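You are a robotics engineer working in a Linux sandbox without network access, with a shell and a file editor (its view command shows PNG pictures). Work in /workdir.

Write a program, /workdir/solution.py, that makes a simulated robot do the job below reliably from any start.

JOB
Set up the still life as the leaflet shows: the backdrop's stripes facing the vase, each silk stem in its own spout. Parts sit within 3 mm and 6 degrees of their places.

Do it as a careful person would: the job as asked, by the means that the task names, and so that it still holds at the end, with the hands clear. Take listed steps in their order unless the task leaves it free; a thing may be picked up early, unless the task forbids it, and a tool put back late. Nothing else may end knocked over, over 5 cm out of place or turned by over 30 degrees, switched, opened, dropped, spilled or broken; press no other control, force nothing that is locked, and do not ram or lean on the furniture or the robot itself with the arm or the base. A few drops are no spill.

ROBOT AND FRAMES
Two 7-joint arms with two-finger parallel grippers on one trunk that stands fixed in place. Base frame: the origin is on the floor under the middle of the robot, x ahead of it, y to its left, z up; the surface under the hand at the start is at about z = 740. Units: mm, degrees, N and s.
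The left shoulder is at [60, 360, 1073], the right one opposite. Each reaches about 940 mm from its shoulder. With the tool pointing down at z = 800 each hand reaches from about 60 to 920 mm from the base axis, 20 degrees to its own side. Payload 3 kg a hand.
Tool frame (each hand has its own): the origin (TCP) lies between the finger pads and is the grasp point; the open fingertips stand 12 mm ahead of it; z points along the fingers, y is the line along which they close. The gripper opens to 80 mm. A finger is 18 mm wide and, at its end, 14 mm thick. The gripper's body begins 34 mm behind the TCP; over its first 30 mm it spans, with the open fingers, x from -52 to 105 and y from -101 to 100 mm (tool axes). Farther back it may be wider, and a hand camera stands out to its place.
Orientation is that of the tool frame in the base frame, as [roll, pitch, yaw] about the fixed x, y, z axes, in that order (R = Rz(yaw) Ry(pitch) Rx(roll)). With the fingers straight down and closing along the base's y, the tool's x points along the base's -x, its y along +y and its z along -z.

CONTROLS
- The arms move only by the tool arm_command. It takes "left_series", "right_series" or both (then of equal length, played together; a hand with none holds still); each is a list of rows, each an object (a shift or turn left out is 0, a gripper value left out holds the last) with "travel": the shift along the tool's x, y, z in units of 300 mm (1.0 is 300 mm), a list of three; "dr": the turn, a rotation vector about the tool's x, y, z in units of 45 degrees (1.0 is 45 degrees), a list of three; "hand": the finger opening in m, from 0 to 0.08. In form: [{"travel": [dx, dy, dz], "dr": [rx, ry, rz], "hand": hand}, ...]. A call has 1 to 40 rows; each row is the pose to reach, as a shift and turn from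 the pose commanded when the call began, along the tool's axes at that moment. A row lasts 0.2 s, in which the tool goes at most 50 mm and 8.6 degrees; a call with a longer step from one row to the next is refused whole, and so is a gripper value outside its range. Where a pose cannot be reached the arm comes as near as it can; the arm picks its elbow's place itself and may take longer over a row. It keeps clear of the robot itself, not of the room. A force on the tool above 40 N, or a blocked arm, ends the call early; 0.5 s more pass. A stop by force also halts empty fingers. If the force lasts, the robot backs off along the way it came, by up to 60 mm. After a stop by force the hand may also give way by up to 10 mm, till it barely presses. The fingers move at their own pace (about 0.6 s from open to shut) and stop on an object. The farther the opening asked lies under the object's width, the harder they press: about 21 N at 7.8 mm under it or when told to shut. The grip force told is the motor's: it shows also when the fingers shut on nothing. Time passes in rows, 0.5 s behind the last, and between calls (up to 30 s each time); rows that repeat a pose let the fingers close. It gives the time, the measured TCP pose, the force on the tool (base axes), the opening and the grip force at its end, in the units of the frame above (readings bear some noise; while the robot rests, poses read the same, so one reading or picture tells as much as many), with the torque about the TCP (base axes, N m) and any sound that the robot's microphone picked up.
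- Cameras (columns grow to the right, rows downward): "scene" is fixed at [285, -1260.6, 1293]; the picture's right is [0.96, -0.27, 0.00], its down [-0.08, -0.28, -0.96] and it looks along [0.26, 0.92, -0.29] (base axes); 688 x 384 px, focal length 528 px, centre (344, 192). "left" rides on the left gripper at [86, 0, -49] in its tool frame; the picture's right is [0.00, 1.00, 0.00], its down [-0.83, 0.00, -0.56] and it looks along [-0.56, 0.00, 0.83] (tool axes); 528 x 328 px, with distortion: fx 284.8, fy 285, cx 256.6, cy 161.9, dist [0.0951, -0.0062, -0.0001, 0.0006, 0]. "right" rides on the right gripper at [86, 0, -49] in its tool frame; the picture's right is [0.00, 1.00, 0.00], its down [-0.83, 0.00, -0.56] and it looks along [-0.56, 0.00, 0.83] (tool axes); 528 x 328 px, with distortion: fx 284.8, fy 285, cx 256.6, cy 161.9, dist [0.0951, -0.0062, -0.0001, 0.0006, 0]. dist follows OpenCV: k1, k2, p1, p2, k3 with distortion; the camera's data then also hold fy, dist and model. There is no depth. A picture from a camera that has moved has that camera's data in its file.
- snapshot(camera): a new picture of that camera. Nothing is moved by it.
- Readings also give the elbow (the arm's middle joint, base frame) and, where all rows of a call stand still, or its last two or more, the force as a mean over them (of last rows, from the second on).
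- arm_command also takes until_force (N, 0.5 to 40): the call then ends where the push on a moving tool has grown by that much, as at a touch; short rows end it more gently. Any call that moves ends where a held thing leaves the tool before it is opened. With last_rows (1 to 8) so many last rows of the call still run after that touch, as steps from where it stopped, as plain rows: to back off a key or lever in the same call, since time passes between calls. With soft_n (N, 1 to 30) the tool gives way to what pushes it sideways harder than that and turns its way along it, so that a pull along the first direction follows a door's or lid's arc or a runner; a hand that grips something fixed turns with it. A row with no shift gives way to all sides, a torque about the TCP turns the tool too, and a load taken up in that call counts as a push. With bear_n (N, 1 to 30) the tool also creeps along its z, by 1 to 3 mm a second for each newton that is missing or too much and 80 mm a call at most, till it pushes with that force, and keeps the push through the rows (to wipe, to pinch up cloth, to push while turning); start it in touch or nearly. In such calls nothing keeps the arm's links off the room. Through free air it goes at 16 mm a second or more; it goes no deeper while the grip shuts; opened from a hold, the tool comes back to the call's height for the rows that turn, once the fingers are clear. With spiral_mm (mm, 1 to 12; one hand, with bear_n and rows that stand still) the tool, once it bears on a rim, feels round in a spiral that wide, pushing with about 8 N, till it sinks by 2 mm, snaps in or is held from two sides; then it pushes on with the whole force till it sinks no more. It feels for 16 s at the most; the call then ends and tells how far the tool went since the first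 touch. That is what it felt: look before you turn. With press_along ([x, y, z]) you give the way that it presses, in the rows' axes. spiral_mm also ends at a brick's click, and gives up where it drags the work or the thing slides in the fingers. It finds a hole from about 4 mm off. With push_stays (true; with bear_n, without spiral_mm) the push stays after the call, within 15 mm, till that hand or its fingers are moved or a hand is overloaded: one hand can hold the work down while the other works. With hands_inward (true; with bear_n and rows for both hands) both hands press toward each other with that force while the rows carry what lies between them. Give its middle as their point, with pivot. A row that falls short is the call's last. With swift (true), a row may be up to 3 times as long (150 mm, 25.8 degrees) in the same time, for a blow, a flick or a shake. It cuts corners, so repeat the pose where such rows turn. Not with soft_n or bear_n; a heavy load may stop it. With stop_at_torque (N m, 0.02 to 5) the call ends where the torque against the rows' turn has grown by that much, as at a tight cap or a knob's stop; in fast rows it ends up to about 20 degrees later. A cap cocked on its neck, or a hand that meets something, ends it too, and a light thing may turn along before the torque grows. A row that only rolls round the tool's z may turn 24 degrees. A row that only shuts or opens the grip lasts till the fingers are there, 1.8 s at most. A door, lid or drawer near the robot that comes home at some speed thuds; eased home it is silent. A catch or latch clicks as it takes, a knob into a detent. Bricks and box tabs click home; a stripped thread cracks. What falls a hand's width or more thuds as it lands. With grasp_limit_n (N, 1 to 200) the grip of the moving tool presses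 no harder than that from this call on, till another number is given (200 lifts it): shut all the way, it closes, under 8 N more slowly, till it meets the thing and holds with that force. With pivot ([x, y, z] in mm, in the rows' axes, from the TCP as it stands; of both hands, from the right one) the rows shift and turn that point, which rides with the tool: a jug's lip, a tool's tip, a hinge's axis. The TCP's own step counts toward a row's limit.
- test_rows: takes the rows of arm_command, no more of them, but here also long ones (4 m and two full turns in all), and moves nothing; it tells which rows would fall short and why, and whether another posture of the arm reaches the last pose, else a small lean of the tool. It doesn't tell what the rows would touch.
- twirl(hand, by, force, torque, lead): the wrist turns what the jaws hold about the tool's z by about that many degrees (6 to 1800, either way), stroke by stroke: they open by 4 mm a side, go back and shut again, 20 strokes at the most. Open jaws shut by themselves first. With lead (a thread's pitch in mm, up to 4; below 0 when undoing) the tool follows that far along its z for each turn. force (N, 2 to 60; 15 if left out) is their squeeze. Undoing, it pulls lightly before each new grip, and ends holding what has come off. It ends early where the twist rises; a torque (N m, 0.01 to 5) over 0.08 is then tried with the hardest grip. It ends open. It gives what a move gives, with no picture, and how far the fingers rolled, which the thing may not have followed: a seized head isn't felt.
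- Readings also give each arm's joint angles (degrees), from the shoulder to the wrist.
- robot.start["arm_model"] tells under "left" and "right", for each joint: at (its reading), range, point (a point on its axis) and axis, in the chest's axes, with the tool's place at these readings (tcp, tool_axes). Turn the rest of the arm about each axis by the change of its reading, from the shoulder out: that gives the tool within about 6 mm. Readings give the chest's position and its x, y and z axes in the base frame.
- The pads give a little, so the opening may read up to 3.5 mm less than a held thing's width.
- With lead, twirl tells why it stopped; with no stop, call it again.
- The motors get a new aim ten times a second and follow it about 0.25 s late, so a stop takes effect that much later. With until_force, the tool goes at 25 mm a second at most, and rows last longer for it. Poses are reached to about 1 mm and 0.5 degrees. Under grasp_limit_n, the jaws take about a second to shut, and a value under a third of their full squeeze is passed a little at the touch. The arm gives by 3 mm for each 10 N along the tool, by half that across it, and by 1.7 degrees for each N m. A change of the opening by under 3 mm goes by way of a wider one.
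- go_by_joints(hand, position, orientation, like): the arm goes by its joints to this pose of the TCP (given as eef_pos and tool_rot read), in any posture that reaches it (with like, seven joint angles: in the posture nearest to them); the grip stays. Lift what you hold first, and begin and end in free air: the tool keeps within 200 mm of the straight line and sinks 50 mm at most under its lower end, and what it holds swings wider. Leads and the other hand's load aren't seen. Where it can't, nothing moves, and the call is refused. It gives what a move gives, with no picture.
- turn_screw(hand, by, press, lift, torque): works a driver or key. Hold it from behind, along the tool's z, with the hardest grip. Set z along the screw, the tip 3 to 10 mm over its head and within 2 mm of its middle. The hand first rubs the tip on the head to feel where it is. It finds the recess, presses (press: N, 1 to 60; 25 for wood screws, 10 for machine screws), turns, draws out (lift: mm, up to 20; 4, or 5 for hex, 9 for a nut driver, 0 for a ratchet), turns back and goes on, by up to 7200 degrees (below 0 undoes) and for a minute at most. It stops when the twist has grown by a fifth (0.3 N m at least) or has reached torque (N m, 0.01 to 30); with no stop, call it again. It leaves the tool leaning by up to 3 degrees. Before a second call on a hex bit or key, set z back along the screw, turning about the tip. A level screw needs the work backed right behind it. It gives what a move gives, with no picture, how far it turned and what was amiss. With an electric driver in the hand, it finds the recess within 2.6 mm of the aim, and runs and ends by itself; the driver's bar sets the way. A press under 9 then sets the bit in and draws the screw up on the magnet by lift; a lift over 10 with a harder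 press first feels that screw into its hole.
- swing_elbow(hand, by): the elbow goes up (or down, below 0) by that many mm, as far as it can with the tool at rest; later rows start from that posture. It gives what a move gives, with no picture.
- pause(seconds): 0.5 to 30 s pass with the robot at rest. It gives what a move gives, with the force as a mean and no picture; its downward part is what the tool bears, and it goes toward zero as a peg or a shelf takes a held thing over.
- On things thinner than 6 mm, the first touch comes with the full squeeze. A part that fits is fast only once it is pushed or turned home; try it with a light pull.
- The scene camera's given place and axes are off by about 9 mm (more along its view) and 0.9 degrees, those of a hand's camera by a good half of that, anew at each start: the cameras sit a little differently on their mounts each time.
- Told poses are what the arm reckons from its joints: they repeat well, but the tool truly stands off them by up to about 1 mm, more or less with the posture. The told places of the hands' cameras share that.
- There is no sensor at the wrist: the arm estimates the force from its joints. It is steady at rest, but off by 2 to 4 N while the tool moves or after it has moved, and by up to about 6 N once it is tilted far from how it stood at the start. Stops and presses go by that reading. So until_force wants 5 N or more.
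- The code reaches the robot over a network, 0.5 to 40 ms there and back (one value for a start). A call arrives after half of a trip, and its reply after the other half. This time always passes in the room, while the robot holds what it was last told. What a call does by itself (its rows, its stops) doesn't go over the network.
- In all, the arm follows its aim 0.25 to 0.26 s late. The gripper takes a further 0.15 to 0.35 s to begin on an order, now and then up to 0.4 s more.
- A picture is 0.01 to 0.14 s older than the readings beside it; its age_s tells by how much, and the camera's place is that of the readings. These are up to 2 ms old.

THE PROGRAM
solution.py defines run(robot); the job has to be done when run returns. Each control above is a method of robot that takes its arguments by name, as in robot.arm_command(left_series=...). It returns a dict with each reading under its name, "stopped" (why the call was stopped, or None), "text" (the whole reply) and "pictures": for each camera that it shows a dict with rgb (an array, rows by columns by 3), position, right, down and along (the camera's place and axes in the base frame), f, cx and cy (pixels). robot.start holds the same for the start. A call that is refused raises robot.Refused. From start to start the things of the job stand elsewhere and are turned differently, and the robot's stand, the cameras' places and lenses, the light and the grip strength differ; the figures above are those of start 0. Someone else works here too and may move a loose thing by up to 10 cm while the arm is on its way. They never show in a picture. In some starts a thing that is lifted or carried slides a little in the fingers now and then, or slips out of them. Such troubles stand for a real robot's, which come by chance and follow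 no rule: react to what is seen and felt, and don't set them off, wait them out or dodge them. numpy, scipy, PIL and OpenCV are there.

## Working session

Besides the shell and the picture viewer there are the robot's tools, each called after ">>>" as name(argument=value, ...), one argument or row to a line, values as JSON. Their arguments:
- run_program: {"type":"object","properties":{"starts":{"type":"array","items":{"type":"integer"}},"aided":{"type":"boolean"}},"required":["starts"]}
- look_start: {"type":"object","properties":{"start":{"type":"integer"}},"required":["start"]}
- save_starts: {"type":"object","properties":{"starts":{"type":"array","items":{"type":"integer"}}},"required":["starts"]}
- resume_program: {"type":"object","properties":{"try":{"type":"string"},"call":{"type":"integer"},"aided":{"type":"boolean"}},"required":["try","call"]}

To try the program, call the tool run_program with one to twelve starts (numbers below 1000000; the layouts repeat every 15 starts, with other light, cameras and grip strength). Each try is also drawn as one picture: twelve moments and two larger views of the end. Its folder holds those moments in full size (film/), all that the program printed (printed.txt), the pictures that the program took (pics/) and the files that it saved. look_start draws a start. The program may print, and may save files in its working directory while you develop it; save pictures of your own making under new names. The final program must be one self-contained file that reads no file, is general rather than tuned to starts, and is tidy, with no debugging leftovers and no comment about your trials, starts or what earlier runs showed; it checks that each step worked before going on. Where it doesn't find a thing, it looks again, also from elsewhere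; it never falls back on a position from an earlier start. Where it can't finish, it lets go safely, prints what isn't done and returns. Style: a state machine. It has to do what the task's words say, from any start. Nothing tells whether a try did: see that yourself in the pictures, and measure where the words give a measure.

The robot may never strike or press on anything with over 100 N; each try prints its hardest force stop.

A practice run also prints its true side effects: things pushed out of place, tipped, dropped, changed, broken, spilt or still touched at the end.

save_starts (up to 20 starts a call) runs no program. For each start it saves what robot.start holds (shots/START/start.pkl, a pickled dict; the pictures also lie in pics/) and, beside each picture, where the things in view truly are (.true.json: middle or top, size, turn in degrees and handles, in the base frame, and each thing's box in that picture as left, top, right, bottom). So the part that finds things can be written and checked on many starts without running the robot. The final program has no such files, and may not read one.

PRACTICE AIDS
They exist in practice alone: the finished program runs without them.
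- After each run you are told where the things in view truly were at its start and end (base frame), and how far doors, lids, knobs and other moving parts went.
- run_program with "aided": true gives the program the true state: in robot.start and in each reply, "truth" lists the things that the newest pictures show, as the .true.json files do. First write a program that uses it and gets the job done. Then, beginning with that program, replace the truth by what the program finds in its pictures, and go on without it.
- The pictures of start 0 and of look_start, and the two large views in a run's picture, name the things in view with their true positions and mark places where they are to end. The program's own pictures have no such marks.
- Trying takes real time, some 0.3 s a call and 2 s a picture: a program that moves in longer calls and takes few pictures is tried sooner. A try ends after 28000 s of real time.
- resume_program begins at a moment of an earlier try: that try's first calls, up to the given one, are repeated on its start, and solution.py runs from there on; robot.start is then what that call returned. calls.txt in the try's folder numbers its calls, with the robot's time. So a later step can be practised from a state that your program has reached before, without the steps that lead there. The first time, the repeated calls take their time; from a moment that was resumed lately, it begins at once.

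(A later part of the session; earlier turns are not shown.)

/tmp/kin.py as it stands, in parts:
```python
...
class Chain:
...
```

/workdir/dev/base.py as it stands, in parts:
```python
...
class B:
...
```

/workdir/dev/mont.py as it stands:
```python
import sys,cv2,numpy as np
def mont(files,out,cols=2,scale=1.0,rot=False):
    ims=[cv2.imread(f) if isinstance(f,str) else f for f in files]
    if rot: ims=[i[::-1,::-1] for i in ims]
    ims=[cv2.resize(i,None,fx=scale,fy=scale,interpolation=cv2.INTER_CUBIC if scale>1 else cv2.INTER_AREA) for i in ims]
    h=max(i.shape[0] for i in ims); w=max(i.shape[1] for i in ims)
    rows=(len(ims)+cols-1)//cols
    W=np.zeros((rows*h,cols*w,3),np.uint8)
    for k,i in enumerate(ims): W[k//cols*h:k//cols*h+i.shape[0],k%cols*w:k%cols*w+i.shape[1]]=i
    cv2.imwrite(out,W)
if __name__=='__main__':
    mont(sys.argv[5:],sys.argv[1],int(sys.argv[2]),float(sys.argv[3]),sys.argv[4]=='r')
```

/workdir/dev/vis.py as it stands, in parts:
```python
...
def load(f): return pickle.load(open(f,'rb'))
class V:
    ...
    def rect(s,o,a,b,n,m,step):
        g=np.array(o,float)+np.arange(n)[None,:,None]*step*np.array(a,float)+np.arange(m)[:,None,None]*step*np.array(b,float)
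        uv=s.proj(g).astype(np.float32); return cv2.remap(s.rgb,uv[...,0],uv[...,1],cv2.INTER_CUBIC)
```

```bash
cd /workdir/runs/004_start0; head -48 printed.txt | cut -c1-170; M="python3 /workdir/dev/mont.py"; $M /tmp/a.png 3 1 r hand_?.png
```

```text
gj left [ 450  450 1150] [180.   0. 180.] [ -7.74 -28.69  -4.46 135.54  -2.23  73.1  -11.  ]
 got 1.3 [449.3, 450.2, 1150.0] [-179.8, -0.1, 179.9] [-7.6, -28.8, -4.6, 135.5, -2.2, 73.3, -11.1] [-0.3, -1.4, 1.8] None
 pause 2.4 [450.0, 450.2, 1150.3] [-179.9, -0.2, 179.8] [-7.6, -28.6, -4.6, 135.4, -2.3, 73.4, -11.1] [-2.0, -1.5, -0.1] None
 pause 3.4 [450.0, 450.2, 1150.3] [-179.9, -0.2, 179.8] [-7.6, -28.6, -4.6, 135.4, -2.3, 73.4, -11.1] [-1.6, -1.5, -0.1] None
 pause 4.4 [450.0, 450.2, 1150.3] [-179.9, -0.2, 179.8] [-7.6, -28.6, -4.6, 135.4, -2.3, 73.4, -11.1] [-1.1, -1.3, -0.1] None
 pause 5.4 [450.0, 450.2, 1150.3] [-179.9, -0.2, 179.8] [-7.6, -28.6, -4.6, 135.4, -2.3, 73.4, -11.1] [-1.1, -1.5, -0.3] None
time: 5.4
left_eef_pos: [450.0, 450.2, 1150.3]
left_tool_rot: [-179.9, -0.2, 179.8]
left_contact_force: [-1.1, -1.5, -0.3]
left_mean force: [-1.27, -1.35, -0.33]
left_wrist_torque: [-0.01, -0.1, 0.14]
left_opening: 80.1
left_grasp_force: 0.0
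left_joint angles: [-7.6, -28.6, -4.6, 135.4, -2.3, 73.4, -11.1]
left_elbow: [-19.0, 355.9, 1389.9]
right_eef_pos: [650.6, -223.2, 1138.4]
right_tool_rot: [180.0, 0.1, -179.9]
right_contact_force: [-0.9, 0.4, 0.9]
right_mean force: [-0.93, 0.37, 0.94]
right_wrist_torque: [-0.03, -0.07, -0.11]
right_opening: 80.1
right_grasp_force: 0.0
right_joint angles: [8.2, 8.1, 5.2, 98.3, -0.8, 73.6, 13.4]
right_elbow: [183.9, -334.8, 1373.9]
chest position: [-0.2, -0.2, 1073.1]
chest axes: [[1.0, 0.0, 0.0], [0.0, 1.0, 0.0], [0.0, 0.0, 1.0]]
gj right [675.45 -25.   963.35] [180.   -17.46 180.  ] [19.94 45.55 10.28 64.76  0.82 85.64 28.  ]
 got 7.2 [675.2, -24.7, 963.5] [-179.8, -17.5, -179.9] [20.2, 45.5, 10.0, 64.7, 0.8, 85.8, 28.0] [-1.2, 1.2, 1.9] None
 pause 8.2 [675.4, -25.3, 963.5] [-179.9, -17.4, 180.0] [20.1, 45.4, 10.1, 65.0, 0.9, 85.6, 27.9] [-1.0, 0.9, 1.5] None
gj right [591.82 -25.   953.87] [180.     7.54 180.  ] [ 24.67  18.76   8.66 113.51 -10.26  42.02  40.  ]
 got 10.3 [591.8, -25.0, 953.9] [179.9, 7.8, 180.0] [25.9, 18.5, 7.4, 113.8, -9.7, 41.6, 39.7] [-0.4, 0.5, -0.3] None
 pause 11.3 [592.0, -25.3, 953.9] [179.9, 7.7, 180.0] [25.8, 18.6, 7.4, 113.7, -9.7, 41.7, 39.6] [-0.3, 0.8, -0.4] None
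gj right [631.54 -65.63 958.68] [-180.      2.54 -120.  ] [ 20.67  22.14   6.87 106.25  -1.59  49.64 -32.  ]
 got 13.8 [631.1, -65.6, 958.7] [-179.8, 2.5, -119.8] [20.2, 22.1, 7.4, 106.4, -2.1, 49.5, -31.8] [-0.3, 0.4, 1.2] None
 pause 14.8 [631.1, -65.6, 958.7] [-179.8, 2.5, -119.9] [20.2, 22.1, 7.4, 106.4, -2.1, 49.5, -31.7] [-0.4, 0.5, 1.4] None
gj right [655.   -55.29 962.05] [180.    -2.46 -90.  ] [ 22.51  27.74   5.95  96.01  -5.86  57.66 -59.  ]
 got 16.1 [655.3, -55.1, 961.6] [180.0, -2.3, -89.8] [21.0, 27.8, 7.6, 96.1, -6.6, 57.6, -58.7] [-1.5, 0.3, 1.8] None
 pause 17.1 [655.1, -55.0, 961.8] [-180.0, -2.3, -90.0] [21.0, 27.8, 7.6, 96.1, -6.6, 57.5, -58.6] [-1.1, 0.6, 1.8] None
gj right [624.84  10.94 958.68] [180.     2.54 130.  ] [27.8  28.57  7.06 95.62 -7.13 55.93 88.  ]
 got 21.3 [624.6, 11.2, 958.6] [-179.9, 2.4, 130.0] [29.5, 28.5, 5.1, 95.6, -5.8, 56.1, 87.1] [-2.1, 1.2, -0.7] None
 pause 22.3 [624.7, 11.1, 958.7] [-179.9, 2.4, 130.1] [29.5, 28.5, 5.1, 95.6, -5.8, 56.1, 87.0] [-1.8, 0.9, -0.8] None
gj right [685.16 -60.94 958.68] [180.     2.54 -50.  ] [  19.36   32.16    6.93   89.62   -1.44   59.07 -104.  ]
 got 27.6 [685.4, -60.7, 958.6] [-179.9, 2.4, -50.0] [18.6, 32.2, 7.9, 89.7, -2.2, 59.0, -103.6] [-2.3, 0.3, 0.8] None
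 pause 28.6 [685.4, -60.7, 958.8] [-179.9, 2.4, -50.0] [18.6, 32.2, 7.9, 89.7, -2.2, 58.9, -103.5] [-2.6, 0.2, 0.9] None
gj right [ 550 -400 1150] [180.   0. 180.] [ 10.92 -12.71 -14.29 120.6   -3.28  71.76  -2.  ]
 got 31.7 [550.2, -400.5, 1149.7] [180.0, 0.3, -180.0] [8.0, -12.8, -11.6, 120.9, -2.7, 71.4, -2.6] [-1.5, 1.1, 1.1] None
 pause 32.7 [550.3, -400.2, 1149.8] [180.0, 0.2, -179.9] [8.0, -12.7, -11.6, 120.8, -2.7, 71.4, -2.7] [-1.4, 1.1, 1.0] None
```

View /tmp/a.png

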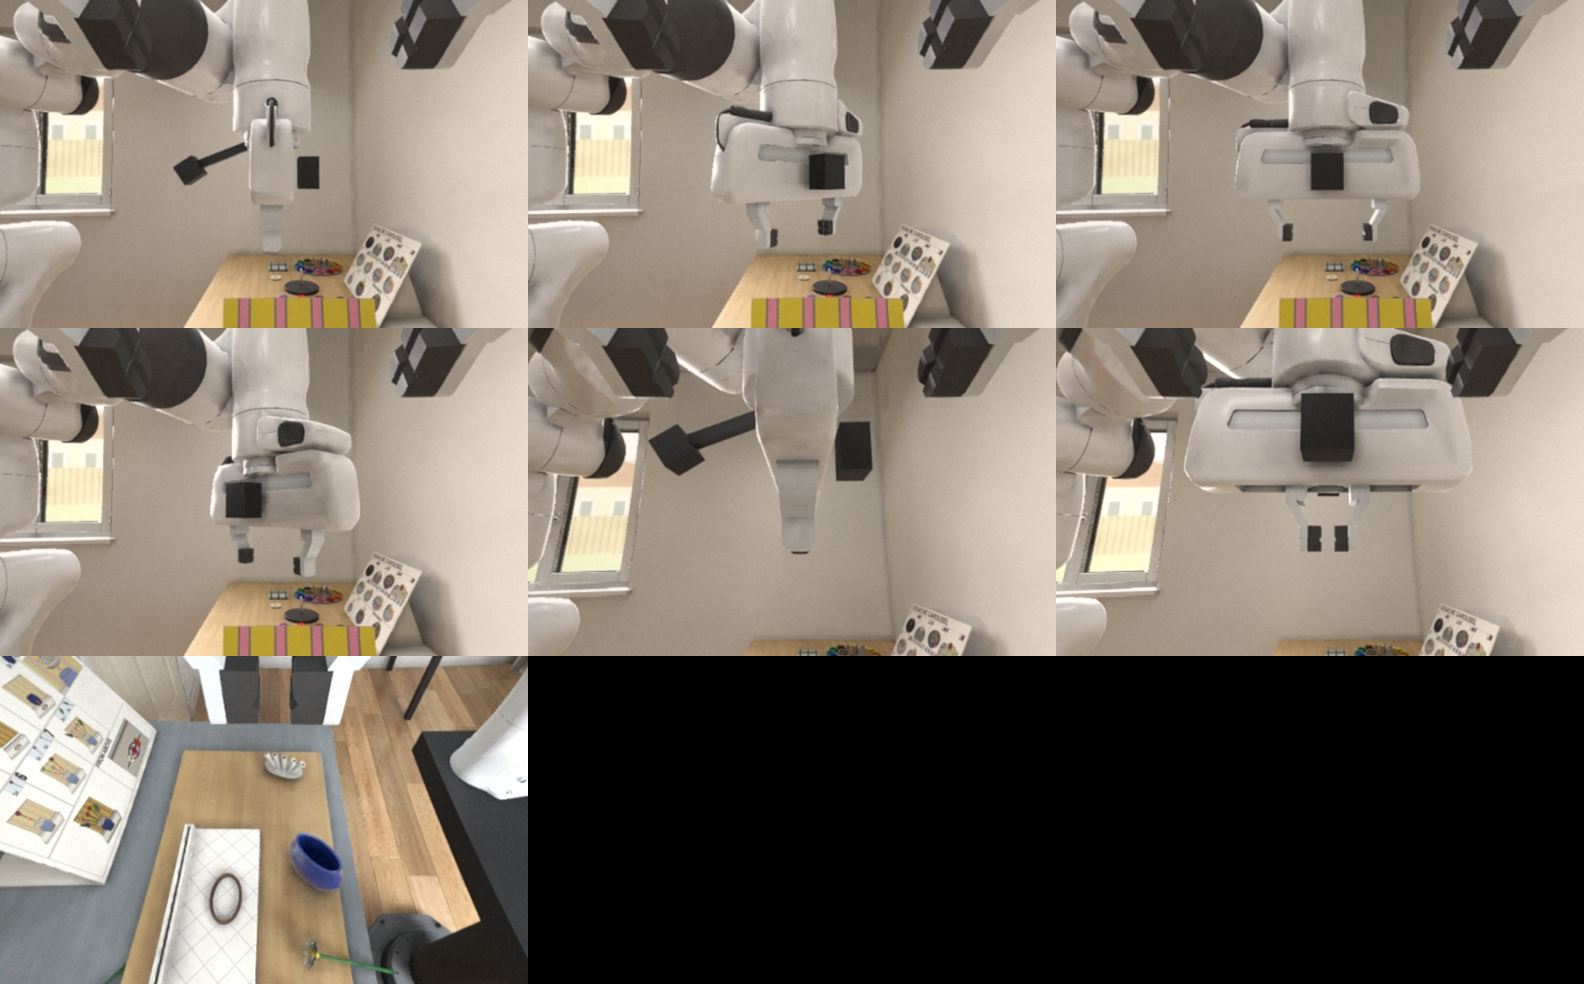

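```bash
cd /workdir/dev; cat >> vis.py <<'EOF'
def grid(im,step,s=10):
    im=im.copy(); n=int(round(s/step)); o=im.copy()
    for k in range(0,im.shape[1],n): o[:,k]=(255,0,0) if k//n%5==0 else (0,255,255)
    for k in range(0,im.shape[0],n): o[k,:]=(255,0,0) if k//n%5==0 else (0,255,255)
    return cv2.addWeighted(im,.7,o,.3,0)
def rpy(a): return Rot.from_euler('xyz',a,degrees=True).as_matrix()
EOF
cat > t1.py <<'EOF'
from vis import *
cal=np.array([-0.46,2.48,2.8,0.32,0.21,0.26])
out=[]
for n,ax in (('hand_4',0),('hand_5',1),('hand_0',0),('hand_2',1)):
    d=load(f'../runs/004_start0/{n}.pkl'); v=V(d['pic'],cal); p=np.array(d['read']['left_eef_pos']); R=rpy(d['read']['left_tool_rot'])
    s=.4 if n in('hand_4','hand_5') else .8
    out.append(grid(v.rect(p+R@(np.eye(3)[ax]*(-150 if s==.4 else -300)+[0,0,-150 if s==.4 else -350]),R[:,ax],R[:,2],750,(450 if s==.4 else 480),s),s,10 if s==.4 else 20))
cv2.imwrite('/tmp/a.png',np.vstack([np.hstack(out[:2]),np.hstack(out[2:])])[:,:,::-1])
EOF
python3 t1.py
```

```text
(no output)
```

View /tmp/a.png

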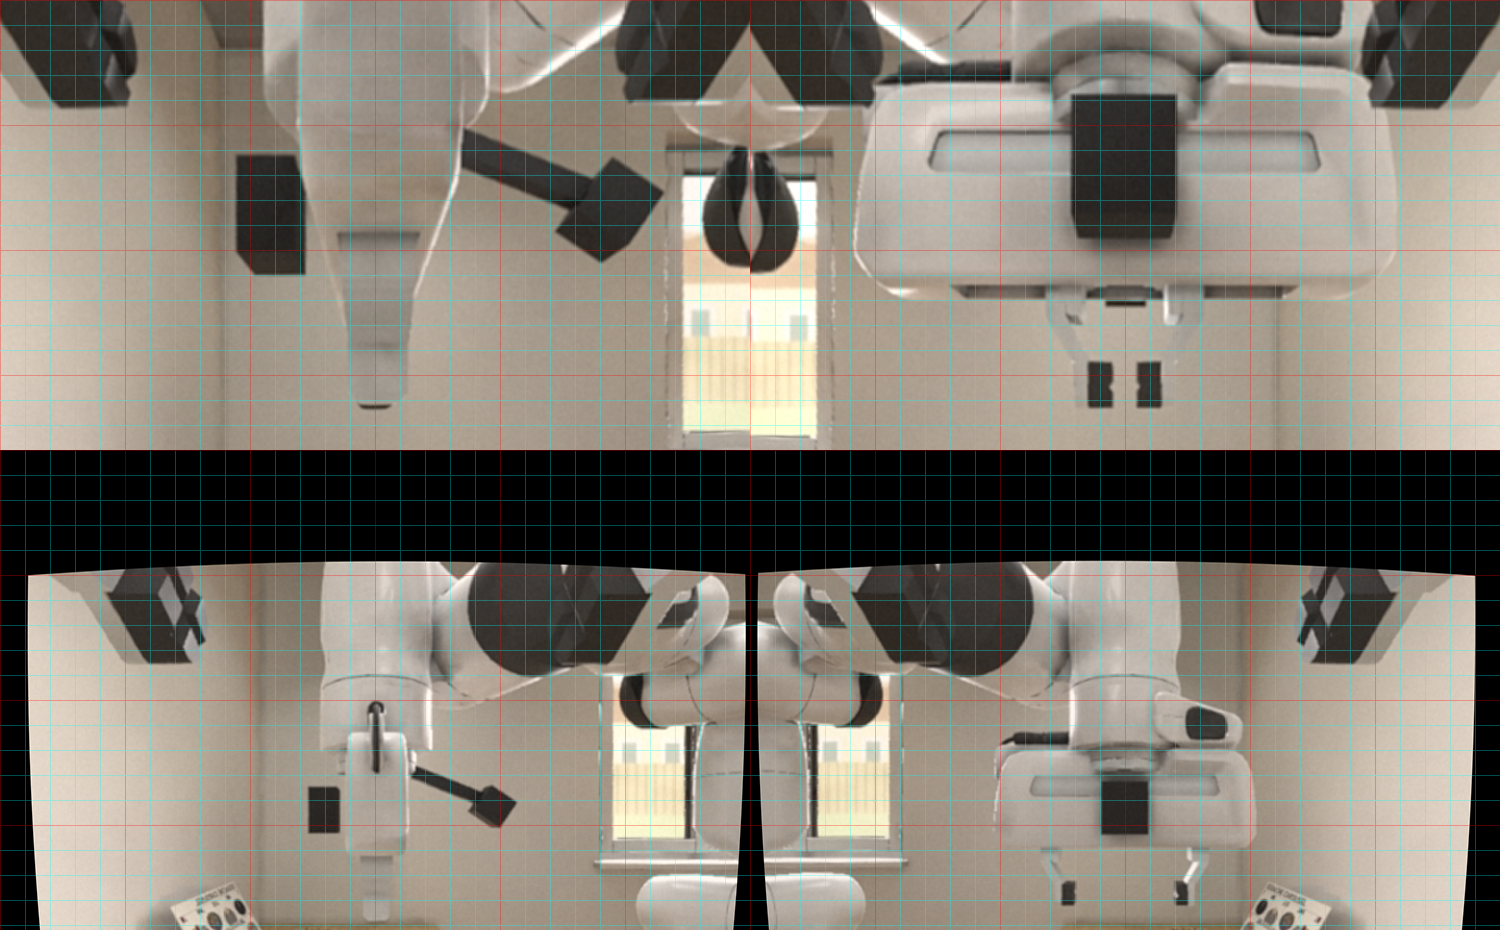

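```bash
cd /workdir
mkdir -p dev/src; cat > dev/src/a_head.py <<'EOF'
"""Sets up the still life in the leaflet's order: backdrop, vase, lid, rose, daisy, poppy, fern, sprig.

Units are mm, degrees and N. A pose is a 4 x 4 matrix in the base frame.
"""
import itertools

import cv2
import numpy as np
from scipy.ndimage import map_coordinates
from scipy.spatial.transform import Rotation

X, Y, Z = np.eye(3)
HANDS = ("left", "right")


class Trouble(Exception):
    """A step did not work out."""


# ---------------------------------------------------------------- geometry

def norm(v):
    return np.linalg.norm(v, axis=-1)


def unit(v):
    v = np.asarray(v, float)
    return v / np.maximum(norm(v), 1e-9)[..., None]


def turn(axis, deg):
    """Rotation matrices about one unit axis, for an angle or an array of angles."""
    x, y, z = axis
    k = np.array([[0, -z, y], [z, 0, -x], [-y, x, 0.0]])
    a = np.radians(deg)[..., None, None] if np.ndim(deg) else np.radians(deg)
    return np.eye(3) + np.sin(a) * k + (1 - np.cos(a)) * (k @ k)


def from_rotvec(v):
    return Rotation.from_rotvec(v, degrees=True).as_matrix()


def rotvec(R):
    return Rotation.from_matrix(R[:3, :3]).as_rotvec(degrees=True)


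def pose(p=(0, 0, 0), R=np.eye(3)):
    T = np.eye(4)
    T[:3, :3], T[:3, 3] = R, p
    return T


def inv(T):
    return np.linalg.inv(T)


def apply(T, points):
    return np.asarray(points, float) @ T[:3, :3].T + T[:3, 3]


def shifted(T, by):
    return pose(T[:3, 3] + by, T[:3, :3])


def axes(z, x):
    """The rotation with this z axis and its x axis as near to x as can be."""
    z = unit(z)
    x = unit(x - z * np.dot(x, z))
    return np.c_[x, np.cross(z, x), z]


def angle(a, b):
    return np.degrees(np.arccos(np.clip(np.sum(unit(a) * unit(b), -1), -1, 1)))


def gap(A, B):
    """Distance and angle between two poses."""
    return norm(A[:3, 3] - B[:3, 3]), norm(rotvec(A[:3, :3].T @ B[:3, :3]))


def between(A, B, s):
    return pose(A[:3, 3] + s * (B[:3, 3] - A[:3, 3]), A[:3, :3] @ from_rotvec(s * rotvec(inv(A) @ B)))


def line(a, b, step):
    a, b = np.asarray(a, float), np.asarray(b, float)
    return np.linspace(a, b, max(2, int(np.ceil(norm(b - a) / step)) + 1))


def oval(rx, ry, z, n=32):
    a = np.linspace(0, 2 * np.pi, n, endpoint=False)
    return np.c_[rx * np.cos(a), ry * np.sin(a), np.full(n, float(z))]


def corners(low, high):
    return np.array(list(itertools.product(*zip(low, high))), float)


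def lattice(low, high, step):
    spans = [np.linspace(a, b, int(np.ceil((b - a) / step)) + 1) for a, b in zip(low, high)]
    return np.stack(np.meshgrid(*spans, indexing="ij"), -1).reshape(-1, len(spans))

EOF
cat > dev/src/c_view.py <<'EOF'

# ---------------------------------------------------------------- pictures and model fitting

class View:
    """One picture with its camera. Colours are balanced so that the stage is neutral."""

    def __init__(self, picture, mount=np.eye(4), white=np.ones(3)):
        self.raw = picture["rgb"].astype(np.float32)
        self.white = np.asarray(white, np.float32)
        self.told = pose(picture["position"], axes(picture["along"], np.array(picture["right"], float)))
        self.T = self.told @ mount
        self.f = np.array([picture["f"], picture.get("fy", picture["f"])])
        self.centre = np.array([picture["cx"], picture["cy"]])
        self.dist = np.array(picture.get("dist", np.zeros(5)), float)
        self.size = np.array(self.raw.shape[1::-1])
        self.free = np.ones(self.raw.shape[:2], np.uint8)
        self.channels = {}

    @property
    def eye(self):
        return self.T[:3, 3]

    def depth(self, points):
        return (points - self.eye) @ self.T[:3, 2]

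    def project(self, points):
        c = (np.asarray(points, float) - self.eye) @ self.T[:3, :3]
        z = np.maximum(c[..., 2], 1.0)
        x, y = c[..., 0] / z, c[..., 1] / z
        r = np.minimum(x * x + y * y, 2.0)
        k1, k2, p1, p2, k3 = self.dist
        g = 1 + r * (k1 + r * (k2 + r * k3))
        bent = [x * g + 2 * p1 * x * y + p2 * (r + 2 * x * x), y * g + p1 * (r + 2 * y * y) + 2 * p2 * x * y]
        return np.stack(bent, -1) * self.f + self.centre

    def rays(self, pixels):
        K = np.array([[self.f[0], 0, self.centre[0]], [0, self.f[1], self.centre[1]], [0, 0, 1]])
        flat = cv2.undistortPoints(np.asarray(pixels, float).reshape(-1, 1, 2), K, self.dist).reshape(-1, 2)
        return unit(np.c_[flat, np.ones(len(flat))] @ self.T[:3, :3].T)

    def on_level(self, pixels, z):
        d = self.rays(pixels)
        return self.eye + d * ((z - self.eye[2]) / np.minimum(d[:, 2], -1e-3))[:, None]

    def at(self, image, pixels):
        return map_coordinates(image, [pixels[..., 1], pixels[..., 0]], order=1, mode="nearest")

    def shows(self, pixels, border=2):
        inside = ((pixels >= border) & (pixels < self.size - 1 - border)).all(-1)
        i = np.where(inside[..., None], pixels + 0.5, 0).astype(int)
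        return inside & (self.free[i[..., 1], i[..., 0]] > 0)

    def hide(self, points, border=2):
        """Leaves out the part of the picture that a convex thing covers."""
        points = points[self.depth(points) > 5]
        if len(points) > 2:
            hull = cv2.convexHull(np.clip(self.project(points), -3000, 3000).astype(np.int32))
            cv2.fillConvexPoly(self.free, hull, 0)
            cv2.polylines(self.free, [hull], True, 0, 2 * border + 1)

    def channel(self, name):
        """A picture of how much each pixel has of one colour, little changed by shade."""
        if name not in self.channels:
            r, g, b = cv2.GaussianBlur(self.raw / self.white, (0, 0), 0.6).transpose(2, 0, 1)
            total = r + g + b + 30
            self.channels[name] = {
                "light": lambda: 0.3 * np.log(total),
                "dark": lambda: -0.3 * np.log(total),
                "blue": lambda: (b - (r + g) / 2) / total,
                "green": lambda: (g - np.maximum(r, b)) / total,
                "yellow": lambda: (np.minimum(r, g) - b) / total,
                "red": lambda: (r - g) / total,
                "pink": lambda: (b - g) / total,
                "cool": lambda: (b - r) / total,
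                "white": lambda: 0.3 * np.log(np.minimum(np.minimum(r, g), b) + 20),
            }[name]()
        return self.channels[name]


class Shape:
    """A part's looks: convex pieces whose outline shows in one colour, and marks on it.

    A mark is (points, colour, width, facing): a band of that width, or with width 0 an edge
    with the colour on its left as seen from the side it faces.
    """

    def __init__(self, pieces, colour, marks=(), step=4.0):
        self.pieces, self.colour, self.marks, self.step = pieces, colour, marks, step

    def outline(self, view, T):
        """Points on the outline, with the outward direction in the picture."""
        hulls, found = [], []
        for piece in self.pieces:
            points = apply(T, piece)
            pixels = view.project(points)
            order = cv2.convexHull(pixels.astype(np.float32), returnPoints=False)[:, 0]
            ring = points[np.r_[order, order[0]]]
            hulls.append(np.cross(ring[:-1] - view.eye, ring[1:] - view.eye))
            run = np.r_[0, np.cumsum(norm(np.diff(ring, axis=0)))]
            stops = np.arange(self.step / 2, run[-1], self.step)
            k = np.searchsorted(run, stops) - 1
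            along = unit(ring[k + 1] - ring[k])
            found.append((ring[k] + along * (stops - run[k])[:, None], along))
        points, along = (np.concatenate(x) for x in zip(*found))
        sight = points - view.eye
        beside = sight + 0.4 * unit(np.cross(along, sight))
        covered = np.any([(beside @ planes.T > 0).all(1) for planes in hulls], axis=0)
        return points[~covered], -along[~covered]

    def features(self, view, T):
        if self.pieces:
            yield (*self.outline(view, T), self.colour, 0)
        for points, colour, width, facing in self.marks:
            points, along = apply(T, points[0]), points[1] @ T[:3, :3].T
            seen = unit(view.eye - points) @ (T[:3, :3] @ facing) > 0.2
            yield points[seen], along[seen], colour, width

    def mask(self, view, T):
        image = np.zeros(view.free.shape, np.uint8)
        for piece in self.pieces:
            pixels = np.clip(view.project(apply(T, piece)), -3000, 3000)
            cv2.fillConvexPoly(image, cv2.convexHull(np.round(pixels * 8).astype(np.int32)), 1, shift=3)
        return image


def curve(*strands):
    """Points along some polylines, with their directions."""
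    return (np.concatenate([(s[1:] + s[:-1]) / 2 for s in strands]),
            np.concatenate([unit(np.diff(s, axis=0)) for s in strands]))


def loop(points):
    return np.r_[points, points[:1]]


def feel_edges(view, points, along, colour, width, reach):
    """Looks across each model point for its edge or band, up to reach pixels away.

    Returns the points in view, the pixels' change across the edge per mm, the offsets and strengths.
    """
    pixels = view.project(points)
    seen = view.shows(pixels) & (view.depth(points) > 30)
    points, along, pixels = points[seen], along[seen], pixels[seen]
    tangent = unit(view.project(points + 0.1 * along) - pixels)
    normal = np.c_[-tangent[:, 1], tangent[:, 0]]
    slope = np.stack([((view.project(points + 0.1 * e) - pixels) * normal).sum(1) for e in np.eye(3)], 1) / 0.1
    steps = np.arange(-reach - 0.5, reach + 0.6, 0.5)
    spots = pixels[:, None] + steps[None, :, None] * normal[:, None]
    image = view.channel(colour)

    def profile(offset):
        at = spots + (normal * np.reshape(offset, (-1, 1)))[:, None]
        return sum(view.at(image, at + s * tangent[:, None]) for s in (-1, 0, 1)) / 3

    if width:
        half = np.maximum(width / 2 * norm(slope), 0.9)
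        fall, rise = profile(half - 1) - profile(half + 1), profile(1 - half) - profile(-half - 1)
        response = (fall + rise) / 2 - 0.25 * abs(fall - rise)
    else:
        response = profile(-1) - profile(1)
    response = response * view.shows(spots)
    best = np.argmax((response * (1 - 0.4 * (steps / (reach + 0.5)) ** 2))[:, 1:-1], 1) + 1
    a, b, c = (response[np.arange(len(points)), best + k] for k in (-1, 0, 1))
    bend = np.minimum(a + c - 2 * b, -1e-9)
    offset = steps[best] + 0.5 * np.clip((a - c) / (2 * bend), -1, 1)
    return points, slope, offset, np.maximum(b, 0)


def measure(shape, T, view, reach):
    found = [feel_edges(view, *feature, reach) for feature in shape.features(view, T)]
    weights = [np.minimum(f[3] / max(np.quantile(f[3], 0.5), 0.008), 1) ** 2 if len(f[3]) else f[3] for f in found]
    points, slope, offset, _ = (np.concatenate(x) for x in zip(*found))
    return points, slope, offset, np.concatenate(weights)


def fit(shape, T, views, spread, reaches=(8, 5, 3, 2, 2), wobble=0.0, mount=None):
    """Moves a shape from T onto its edges in the views; returns its pose and the share of edges met.

    spread: how far it may be off, along and about its own axes. wobble: how far each camera may be
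    off its told place; the views are corrected. mount: how far all may be off alike on their mount.
    """
    sway = [wobble] * 3 + [wobble / 6] * 3
    sigma = np.maximum(np.r_[spread, np.zeros(6) if mount is None else mount, sway * len(views)], 1e-4)
    x = np.zeros(len(sigma))
    start, placed, share = T, [v.T for v in views], 0.0
    for reach in reaches:
        rows, offsets, weights = [], [], []
        for k, view in enumerate(views):
            points, slope, offset, weight = measure(shape, T, view, reach)
            J = np.zeros((len(points), len(x)))
            for first, frame, sign in ((0, T, 1), (6, view.T, -1), (12 + 6 * k, view.T, -1)):
                J[:, first:first + 3] = sign * slope @ frame[:3, :3]
                J[:, first + 3:first + 6] = sign * np.radians(np.cross(points - frame[:3, 3], slope) @ frame[:3, :3])
            rows.append(J), offsets.append(offset), weights.append(weight)
        J, offset, weight = np.concatenate(rows), np.concatenate(offsets), np.concatenate(weights)
        if len(J) < 8:
            return T, 0.0
        step = np.zeros(len(x))
        for scale in np.geomspace(reach, reach / 5, 5):
            w = weight / (1 + ((offset - J @ step) / scale) ** 2) ** 2 / (0.5 + scale) ** 2
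            step = np.linalg.solve((J.T * w) @ J + np.diag(sigma ** -2.0), (J.T * w) @ offset - x / sigma ** 2)
        x += step
        moves = [pose(m[:3], from_rotvec(m[3:])) for m in x.reshape(-1, 6)]
        T = start @ moves[0]
        for view, before, move in zip(views, placed, moves[2:]):
            view.T = before @ moves[1] @ move
        share = float(np.mean((abs(offset - J @ step) < 1.0) & (weight > 0.15)))
    if mount is not None:
        return T, share, moves[1]
    return T, share

EOF
cat > dev/dv.py <<'EOF'
import pickle,glob,json,os,time
for _f in sorted(glob.glob('/workdir/dev/src/[a-y]_*.py')): exec(compile(open(_f).read(),_f,'exec'))
np.set_printoptions(suppress=True,precision=2,linewidth=170)
from mont import mont
def load(f): return pickle.load(open(f,'rb'))
def draw(view,items,s=2,crop=None):
    im=cv2.resize(np.clip(view.raw,0,255).astype(np.uint8)[:,:,::-1],None,fx=s,fy=s,interpolation=cv2.INTER_CUBIC)
    allp=[]
    for shape,T in items:
        for pts,al,col,w in shape.features(view,T):
            px=view.project(pts); px=px[view.shows(px)]; allp.append(px)
            for p in px: cv2.circle(im,tuple(np.round(((p+.5)*s-.5)*8).astype(int)),6,(0,0,255) if w==0 else (255,0,0),-1,cv2.LINE_AA,3)
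    if crop:
        c=np.concatenate(allp); c=((c.min(0)+c.max(0))/2*s).astype(int); x=np.clip(c[0]-crop[0]//2,0,im.shape[1]-crop[0]); y=np.clip(c[1]-crop[1]//2,0,im.shape[0]-crop[1]); im=im[y:y+crop[1],x:x+crop[0]]
    return im
def rect(v,o,a,b,n,m,step):
    g=np.array(o,float)+np.arange(n)[None,:,None]*step*np.array(a,float)+np.arange(m)[:,None,None]*step*np.array(b,float)
    uv=v.project(g).astype(np.float32); return cv2.remap(np.clip(v.raw,0,255).astype(np.uint8),uv[...,0],uv[...,1],cv2.INTER_CUBIC)[:,:,::-1]
def grid(im,step,s=10):
    im=im.copy(); n=int(round(s/step)); o=im.copy()
    for k in range(0,im.shape[1],n): o[:,k]=(0,0,255) if k//n%5==0 else (255,255,0)
    for k in range(0,im.shape[0],n): o[k,:]=(0,0,255) if k//n%5==0 else (255,255,0)
    return cv2.addWeighted(im,.7,o,.3,0)
def shapefit(make,par,T,views,names=None,iters=4,reach=2.5,fixed=()):
    """offline: refine shape parameters"""
    par=np.array(par,float)
    for it in range(iters):
        JJ=[];rr=[];ww=[]
        for v in views:
            base=list(make(par).features(v,T))
            alts=[]
            for k in range(len(par)):
                q=par.copy(); q[k]+=.05; alts.append(list(make(q).features(v,T)))
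            for i,f in enumerate(base):
                pts,sl,off,st=feel_edges(v,*f,reach)
                if len(pts)==0: continue
                J=np.zeros((len(pts),len(par)))
                for k in range(len(par)):
                    P2,A2=alts[k][i][:2]
                    if len(P2)==0: continue
                    j=np.argmin(((pts[:,None]-P2[None])**2).sum(-1),1); d=P2[j]-pts; d-=A2[j]*(d*A2[j]).sum(1)[:,None]
                    x=(d*sl).sum(1)/.05; J[:,k]=np.where(norm(d)<.5,x,0)
                JJ.append(J); rr.append(off); ww.append(np.minimum(st/max(np.median(st),.008),1)**2)
        J=np.concatenate(JJ); r=np.concatenate(rr); w0=np.concatenate(ww); st=np.zeros(len(par))
        reg=np.array([1e6 if k in fixed else .5 for k in range(len(par))])
        for sc in (2,1,.6,.6):
            w=w0/(1+((r-J@st)/sc)**2)**2; st=np.linalg.solve((J.T*w)@J+np.diag(reg),(J.T*w)@r)
        par+=st
    return par
EOF
cat > dev/t2.py <<'EOF'
from dv import *
def stage(p):
    px,py,ox,oy,sx,sz,rx,a,b,rz,hx,hy=p
    st=[]
    for sg in (1,-1):
        for k in range(-5,6):
            t=np.arange(-20,20)*.17+.08
            P=np.c_[ox+t*px,oy+(k+sg*t)*py,0*t]
            ok=(P[:,0]>-70)&(P[:,0]<42)&(abs(P[:,1])<135)&(((P[:,0]+22)/36)**2+(P[:,1]/54)**2>1)
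            for i in np.nonzero(ok[1:]&ok[:-1])[0]: st.append(P[i:i+2])
    return Shape([corners((-hx,-hy,-14),(hx,hy,0)),corners((51,-135,0),(69,135,24))],'white',[
      (curve(*st),'dark',1.0,Z),(curve(line((sx,-125,sz),(sx,125,sz),6)),'dark',4,Z),(curve(loop(oval(a,b,rz,48)+[rx,0,0])),'dark',5,Z)],step=6)
par=np.array([45.6,45.05,45.7,10,60,24,-22,24,40.5,5,75,140])
T0=pose((655,-25,766))
VV={}
for h,pat in (('right','sr'),('left','sl')):
    VV[h]=[View(load(f)['pic']) for f in sorted(glob.glob(f'../runs/004_start0/{pat}_*.pkl'))]
for it in range(3):
  for h in VV:
    for v in VV[h]: v.T=v.told
    t=time.time()
    T,sh,M=fit(stage(par),T0,VV[h],[20,20,5,.05,.05,2],(10,8,5,3,2,2),wobble=.4,mount=[5,5,5,.6,.6,.6])
    print(h,T[:3,3],rotvec(T),sh,M[:3,3],rotvec(M),time.time()-t)
    if it==2:
        for v in VV[h]: d=inv(v.told@M)@v.T; print('   ',d[:3,3],rotvec(d))
    for v in VV[h]: v.T=T0@inv(T)@v.T
  par=shapefit(stage,par,T0,VV['right']+VV['left'],fixed=(10,11)); print(par)
mont([draw(v,[(stage(par),T0)],1.5) for v in VV['right'][:2]+VV['left'][2:4]],'/tmp/a.png')
EOF
cd dev; python3 t2.py
```

```text
right [655.36 -24.49 767.9 ] [ 0.01 -0.01  0.07] 0.7063008130081301 [-0.01  2.1   2.31] [0.19 0.15 0.23] 0.25787806510925293
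left [654.72 -25.39 768.54] [ 0.01  0.   -0.05] 0.7159023228111971 [1.33 2.21 5.85] [ 0.03 -0.19 -0.33] 0.22230815887451172
[ 45.49  44.96  45.73   9.94  58.05  21.25 -21.67  24.49  40.41   3.04  75.   140.  ]
right [655.34 -24.51 767.99] [ 0.01 -0.02  0.06] 0.8485772357723578 [-0.16  2.31  2.38] [0.23 0.17 0.24] 0.20437335968017578
left [654.66 -25.22 768.64] [ 0.   -0.   -0.05] 0.8606313281715307 [1.25 2.05 5.88] [ 0.   -0.16 -0.29] 0.18190693855285645
[ 45.48  44.94  45.76   9.89  58.07  21.2  -21.61  24.49  40.4    2.91  75.   140.  ]
right [655.31 -24.48 767.98] [ 0.01 -0.02  0.06] 0.8501016260162602 [-0.2   2.27  2.44] [0.22 0.18 0.24] 0.19034051895141602
    [ 0.22  0.12 -0.07] [-0.01  0.02  0.01]
    [-0.16 -0.01  0.1 ] [ 0.02 -0.04  0.01]
    [-0.    0.03  0.07] [-0.01 -0.    0.02]
    [ 0.04 -0.04 -0.26] [ 0.02  0.02 -0.01]
    [-0.09 -0.18  0.15] [ 0.02 -0.01 -0.01]
    [-0.01  0.09  0.02] [-0.02  0.01 -0.01]
left [654.64 -25.17 768.63] [-0.   -0.01 -0.05] 0.8606313281715307 [1.25 2.06 5.95] [ 0.01 -0.16 -0.29] 0.15927982330322266
    [ 0.07 -0.03  0.03] [0.   0.01 0.01]
    [-0.02  0.01  0.01] [ 0.01 -0.02  0.  ]
    [-0.04 -0.06  0.12] [ 0.01 -0.01  0.01]
    [ 0.01  0.03 -0.05] [-0.    0.01 -0.02]
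    [-0.01  0.06 -0.07] [-0.01  0.01 -0.  ]
[ 45.47  44.93  45.76   9.86  58.09  21.16 -21.59  24.49  40.4    2.89  75.   140.  ]
```

View /tmp/a.png

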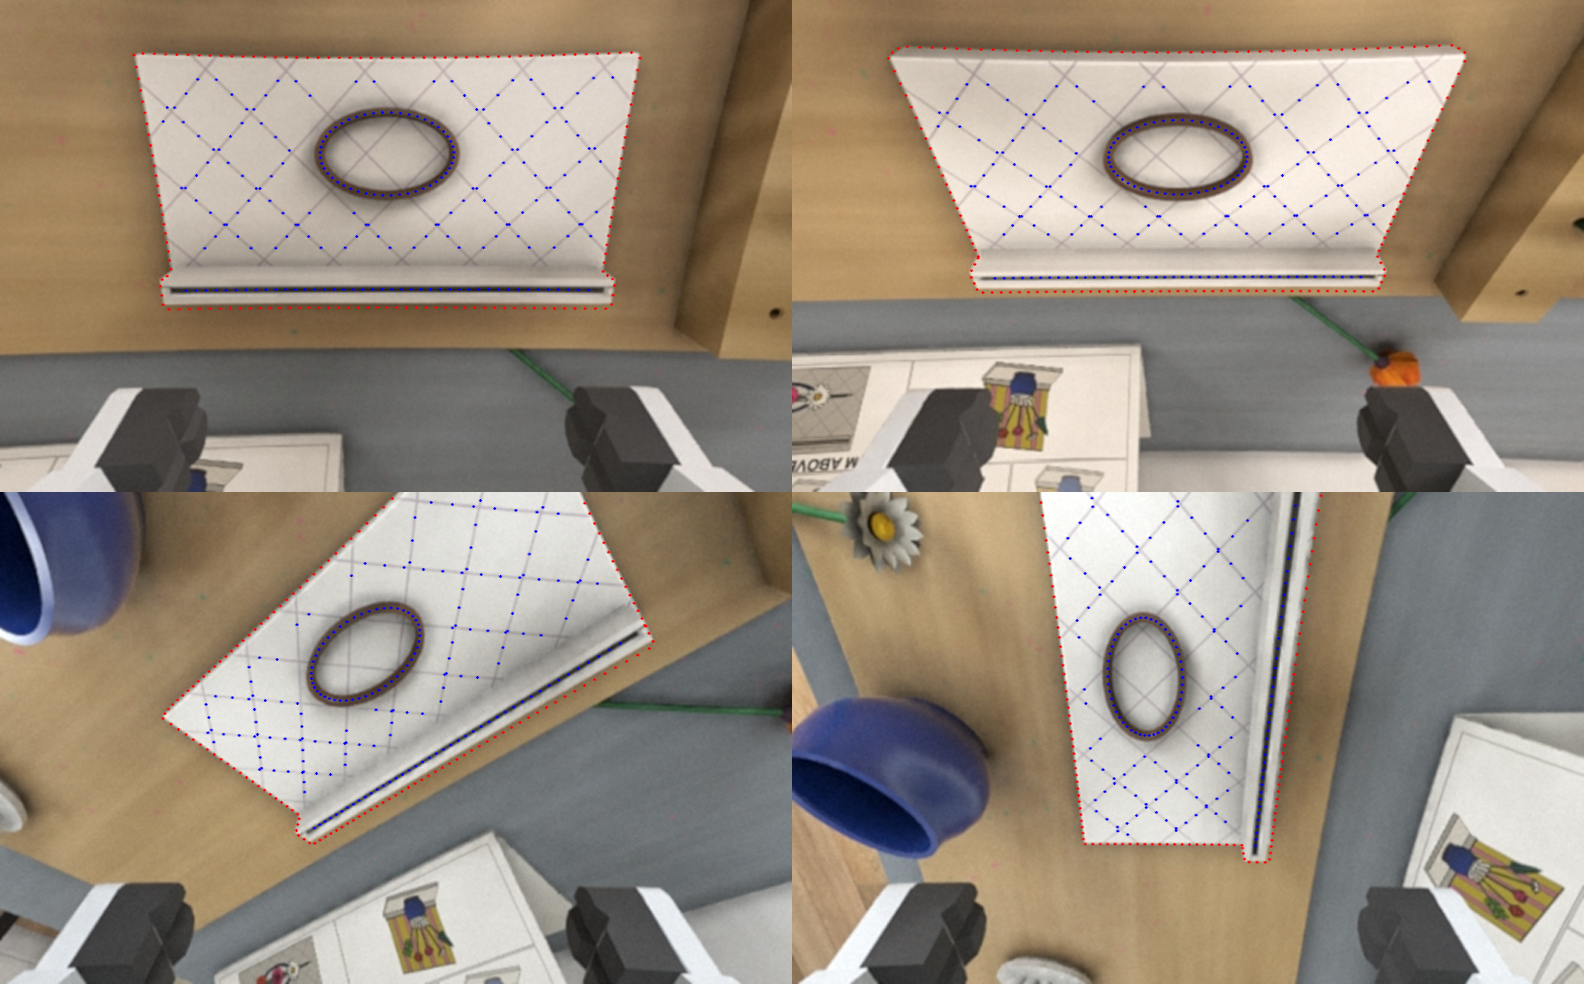

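```bash
cd /workdir/dev; cat > t3.py <<'EOF'
from dv import *
MR=pose([-0.2,2.27,2.44],from_rotvec([0.22,0.18,0.24]))
def views(p):
    o=[View(load(f)['pic'],MR) for f in sorted(glob.glob(f'../runs/003_start0/{p}_*.pkl'))]
    for v in o: v.free[252:]=0
    return o
def lid(p):
    a,b,z0,z1,h0,y1,h1,t1,y2,h2,t2,r,rb,dz=p
    pieces=[np.r_[oval(b,a,z0,48),oval(b,a,z1,48)]]; marks=[]
    for y,h,t in ((0,h0,0),(y1,h1,t1),(-y1,h1,-t1),(y2,h2,t2),(-y2,h2,-t2)):
        S=pose((0,y,h),turn(X,-t)); pieces.append(apply(S,np.r_[oval(r,r,0,24),oval(r,r,-36,24)]))
        marks.append((curve(loop(apply(S,oval(rb,rb,-dz,16)[::-1]))),'dark',0,S[:3,2]))
    return Shape(pieces,'white',marks,step=2)
par=np.array([47,23,5,9,48,21,46.5,18,43,42,36,6,3,1.])
T=pose((530,-335,752),turn(Z,69)); V=views('lid')
for it in range(4):
    T,sh=fit(lid(par),T,V,[2,2,.01,.01,.01,2],(8,5,3,2),wobble=.5); par=shapefit(lid,par,T,V,reach=5 if it<2 else 3); print(T[:3,3],rotvec(T),sh,par)
ims=[draw(v,[(lid(par),T)],2,(528,400)) for v in V[:6]]
mont(ims,'/tmp/a.png',3)
a=grid(rect(V[4],apply(T,(0,60,60)),-T[:3,1],-Z,1200,700,.1),.1)
cv2.imwrite('/tmp/b.png',a)
ZS=[0,4,10,20,30,42,55,68,78,83,88]
def vase(p):
    n=len(ZS); return Shape([np.r_[oval(p[n+i],p[i],ZS[i],48),oval(p[n+i+1],p[i+1],ZS[i+1],48)] for i in range(n-1)],'blue',[(curve(loop(oval(p[-1],p[-2],88,48))),'light',0,Z)],step=2)
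A=np.array([36,36,40,49,53,55,54,51,48,47.5,48.5]); par=np.r_[A,A*.5,45,20]
T=pose((483,-76,752),turn(Z,43)); V=views('vase')
for it in range(4):
    T,sh=fit(vase(par),T,V,[2,2,.01,.01,.01,2],(8,5,3,2),wobble=.5); par=shapefit(vase,par,T,V,reach=5 if it<2 else 3,iters=2); print(T[:3,3],rotvec(T),sh,par)
mont([draw(v,[(vase(par),T)],2,(528,400)) for v in V]+[grid(rect(V[2],apply(T,(0,66,100)),-T[:3,1],-Z,528,400,.25),.25)],'/tmp/c.png',3)
EOF
python3 t3.py
```

```text
[ 532.3  -334.18  752.  ] [ 0.    0.   68.98] 0.271875 [46.44 23.22  5.42 13.65 47.35 22.44 45.97 17.24 42.93 41.9  35.95  5.96  4.42 -1.08]
[ 531.83 -334.29  752.  ] [ 0.   0.  68.5] 0.48921319796954316 [46.55 23.47  6.07 13.26 45.96 23.51 44.67 18.79 44.22 40.7  37.03  6.79  6.57 -0.08]
[ 531.2  -334.24  752.  ] [ 0.    0.   68.78] 0.865211810012837 [46.67 23.47  6.26 13.26 45.98 23.63 44.61 18.06 44.21 40.65 35.71  6.69  6.76  0.07]
[ 531.16 -334.22  752.  ] [-0.   -0.   68.77] 0.8990415335463259 [46.68 23.51  6.4  13.18 45.99 23.61 44.61 17.93 44.22 40.62 35.73  6.68  6.78  0.09]
[484.32 -75.67 752.  ] [ 0.    0.   44.17] 0.3823915900131406 [36.07 35.95 39.67 47.47 52.99 55.22 54.17 50.64 45.75 48.18 46.29 18.11 17.94 19.78 23.4  26.18 27.34 26.94 25.49 22.57 22.85 21.5  44.96 19.88]
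[483.88 -75.43 752.  ] [ 0.    0.   43.74] 0.6090060406370126 [36.18 36.   39.08 47.42 52.92 55.21 53.9  50.85 45.02 47.48 44.65 18.16 17.96 19.41 22.94 26.03 27.45 26.73 25.48 21.65 22.9  21.66 44.29 20.27]
[483.91 -75.51 752.  ] [ 0.    0.   43.69] 0.671217913708356 [36.17 35.76 38.72 47.43 52.89 55.18 53.85 51.   44.8  47.38 44.61 18.23 17.91 19.09 22.71 25.96 27.55 26.78 25.5  21.65 22.91 21.76 44.07 20.42]
[483.95 -75.53 752.  ] [-0.    0.   43.66] 0.6818431157432803 [36.16 35.72 38.4  47.42 52.88 55.15 53.82 51.01 44.76 47.29 44.69 18.29 17.9  18.86 22.63 26.03 27.61 26.81 25.52 21.65 22.93 21.8  44.08 20.45]
```

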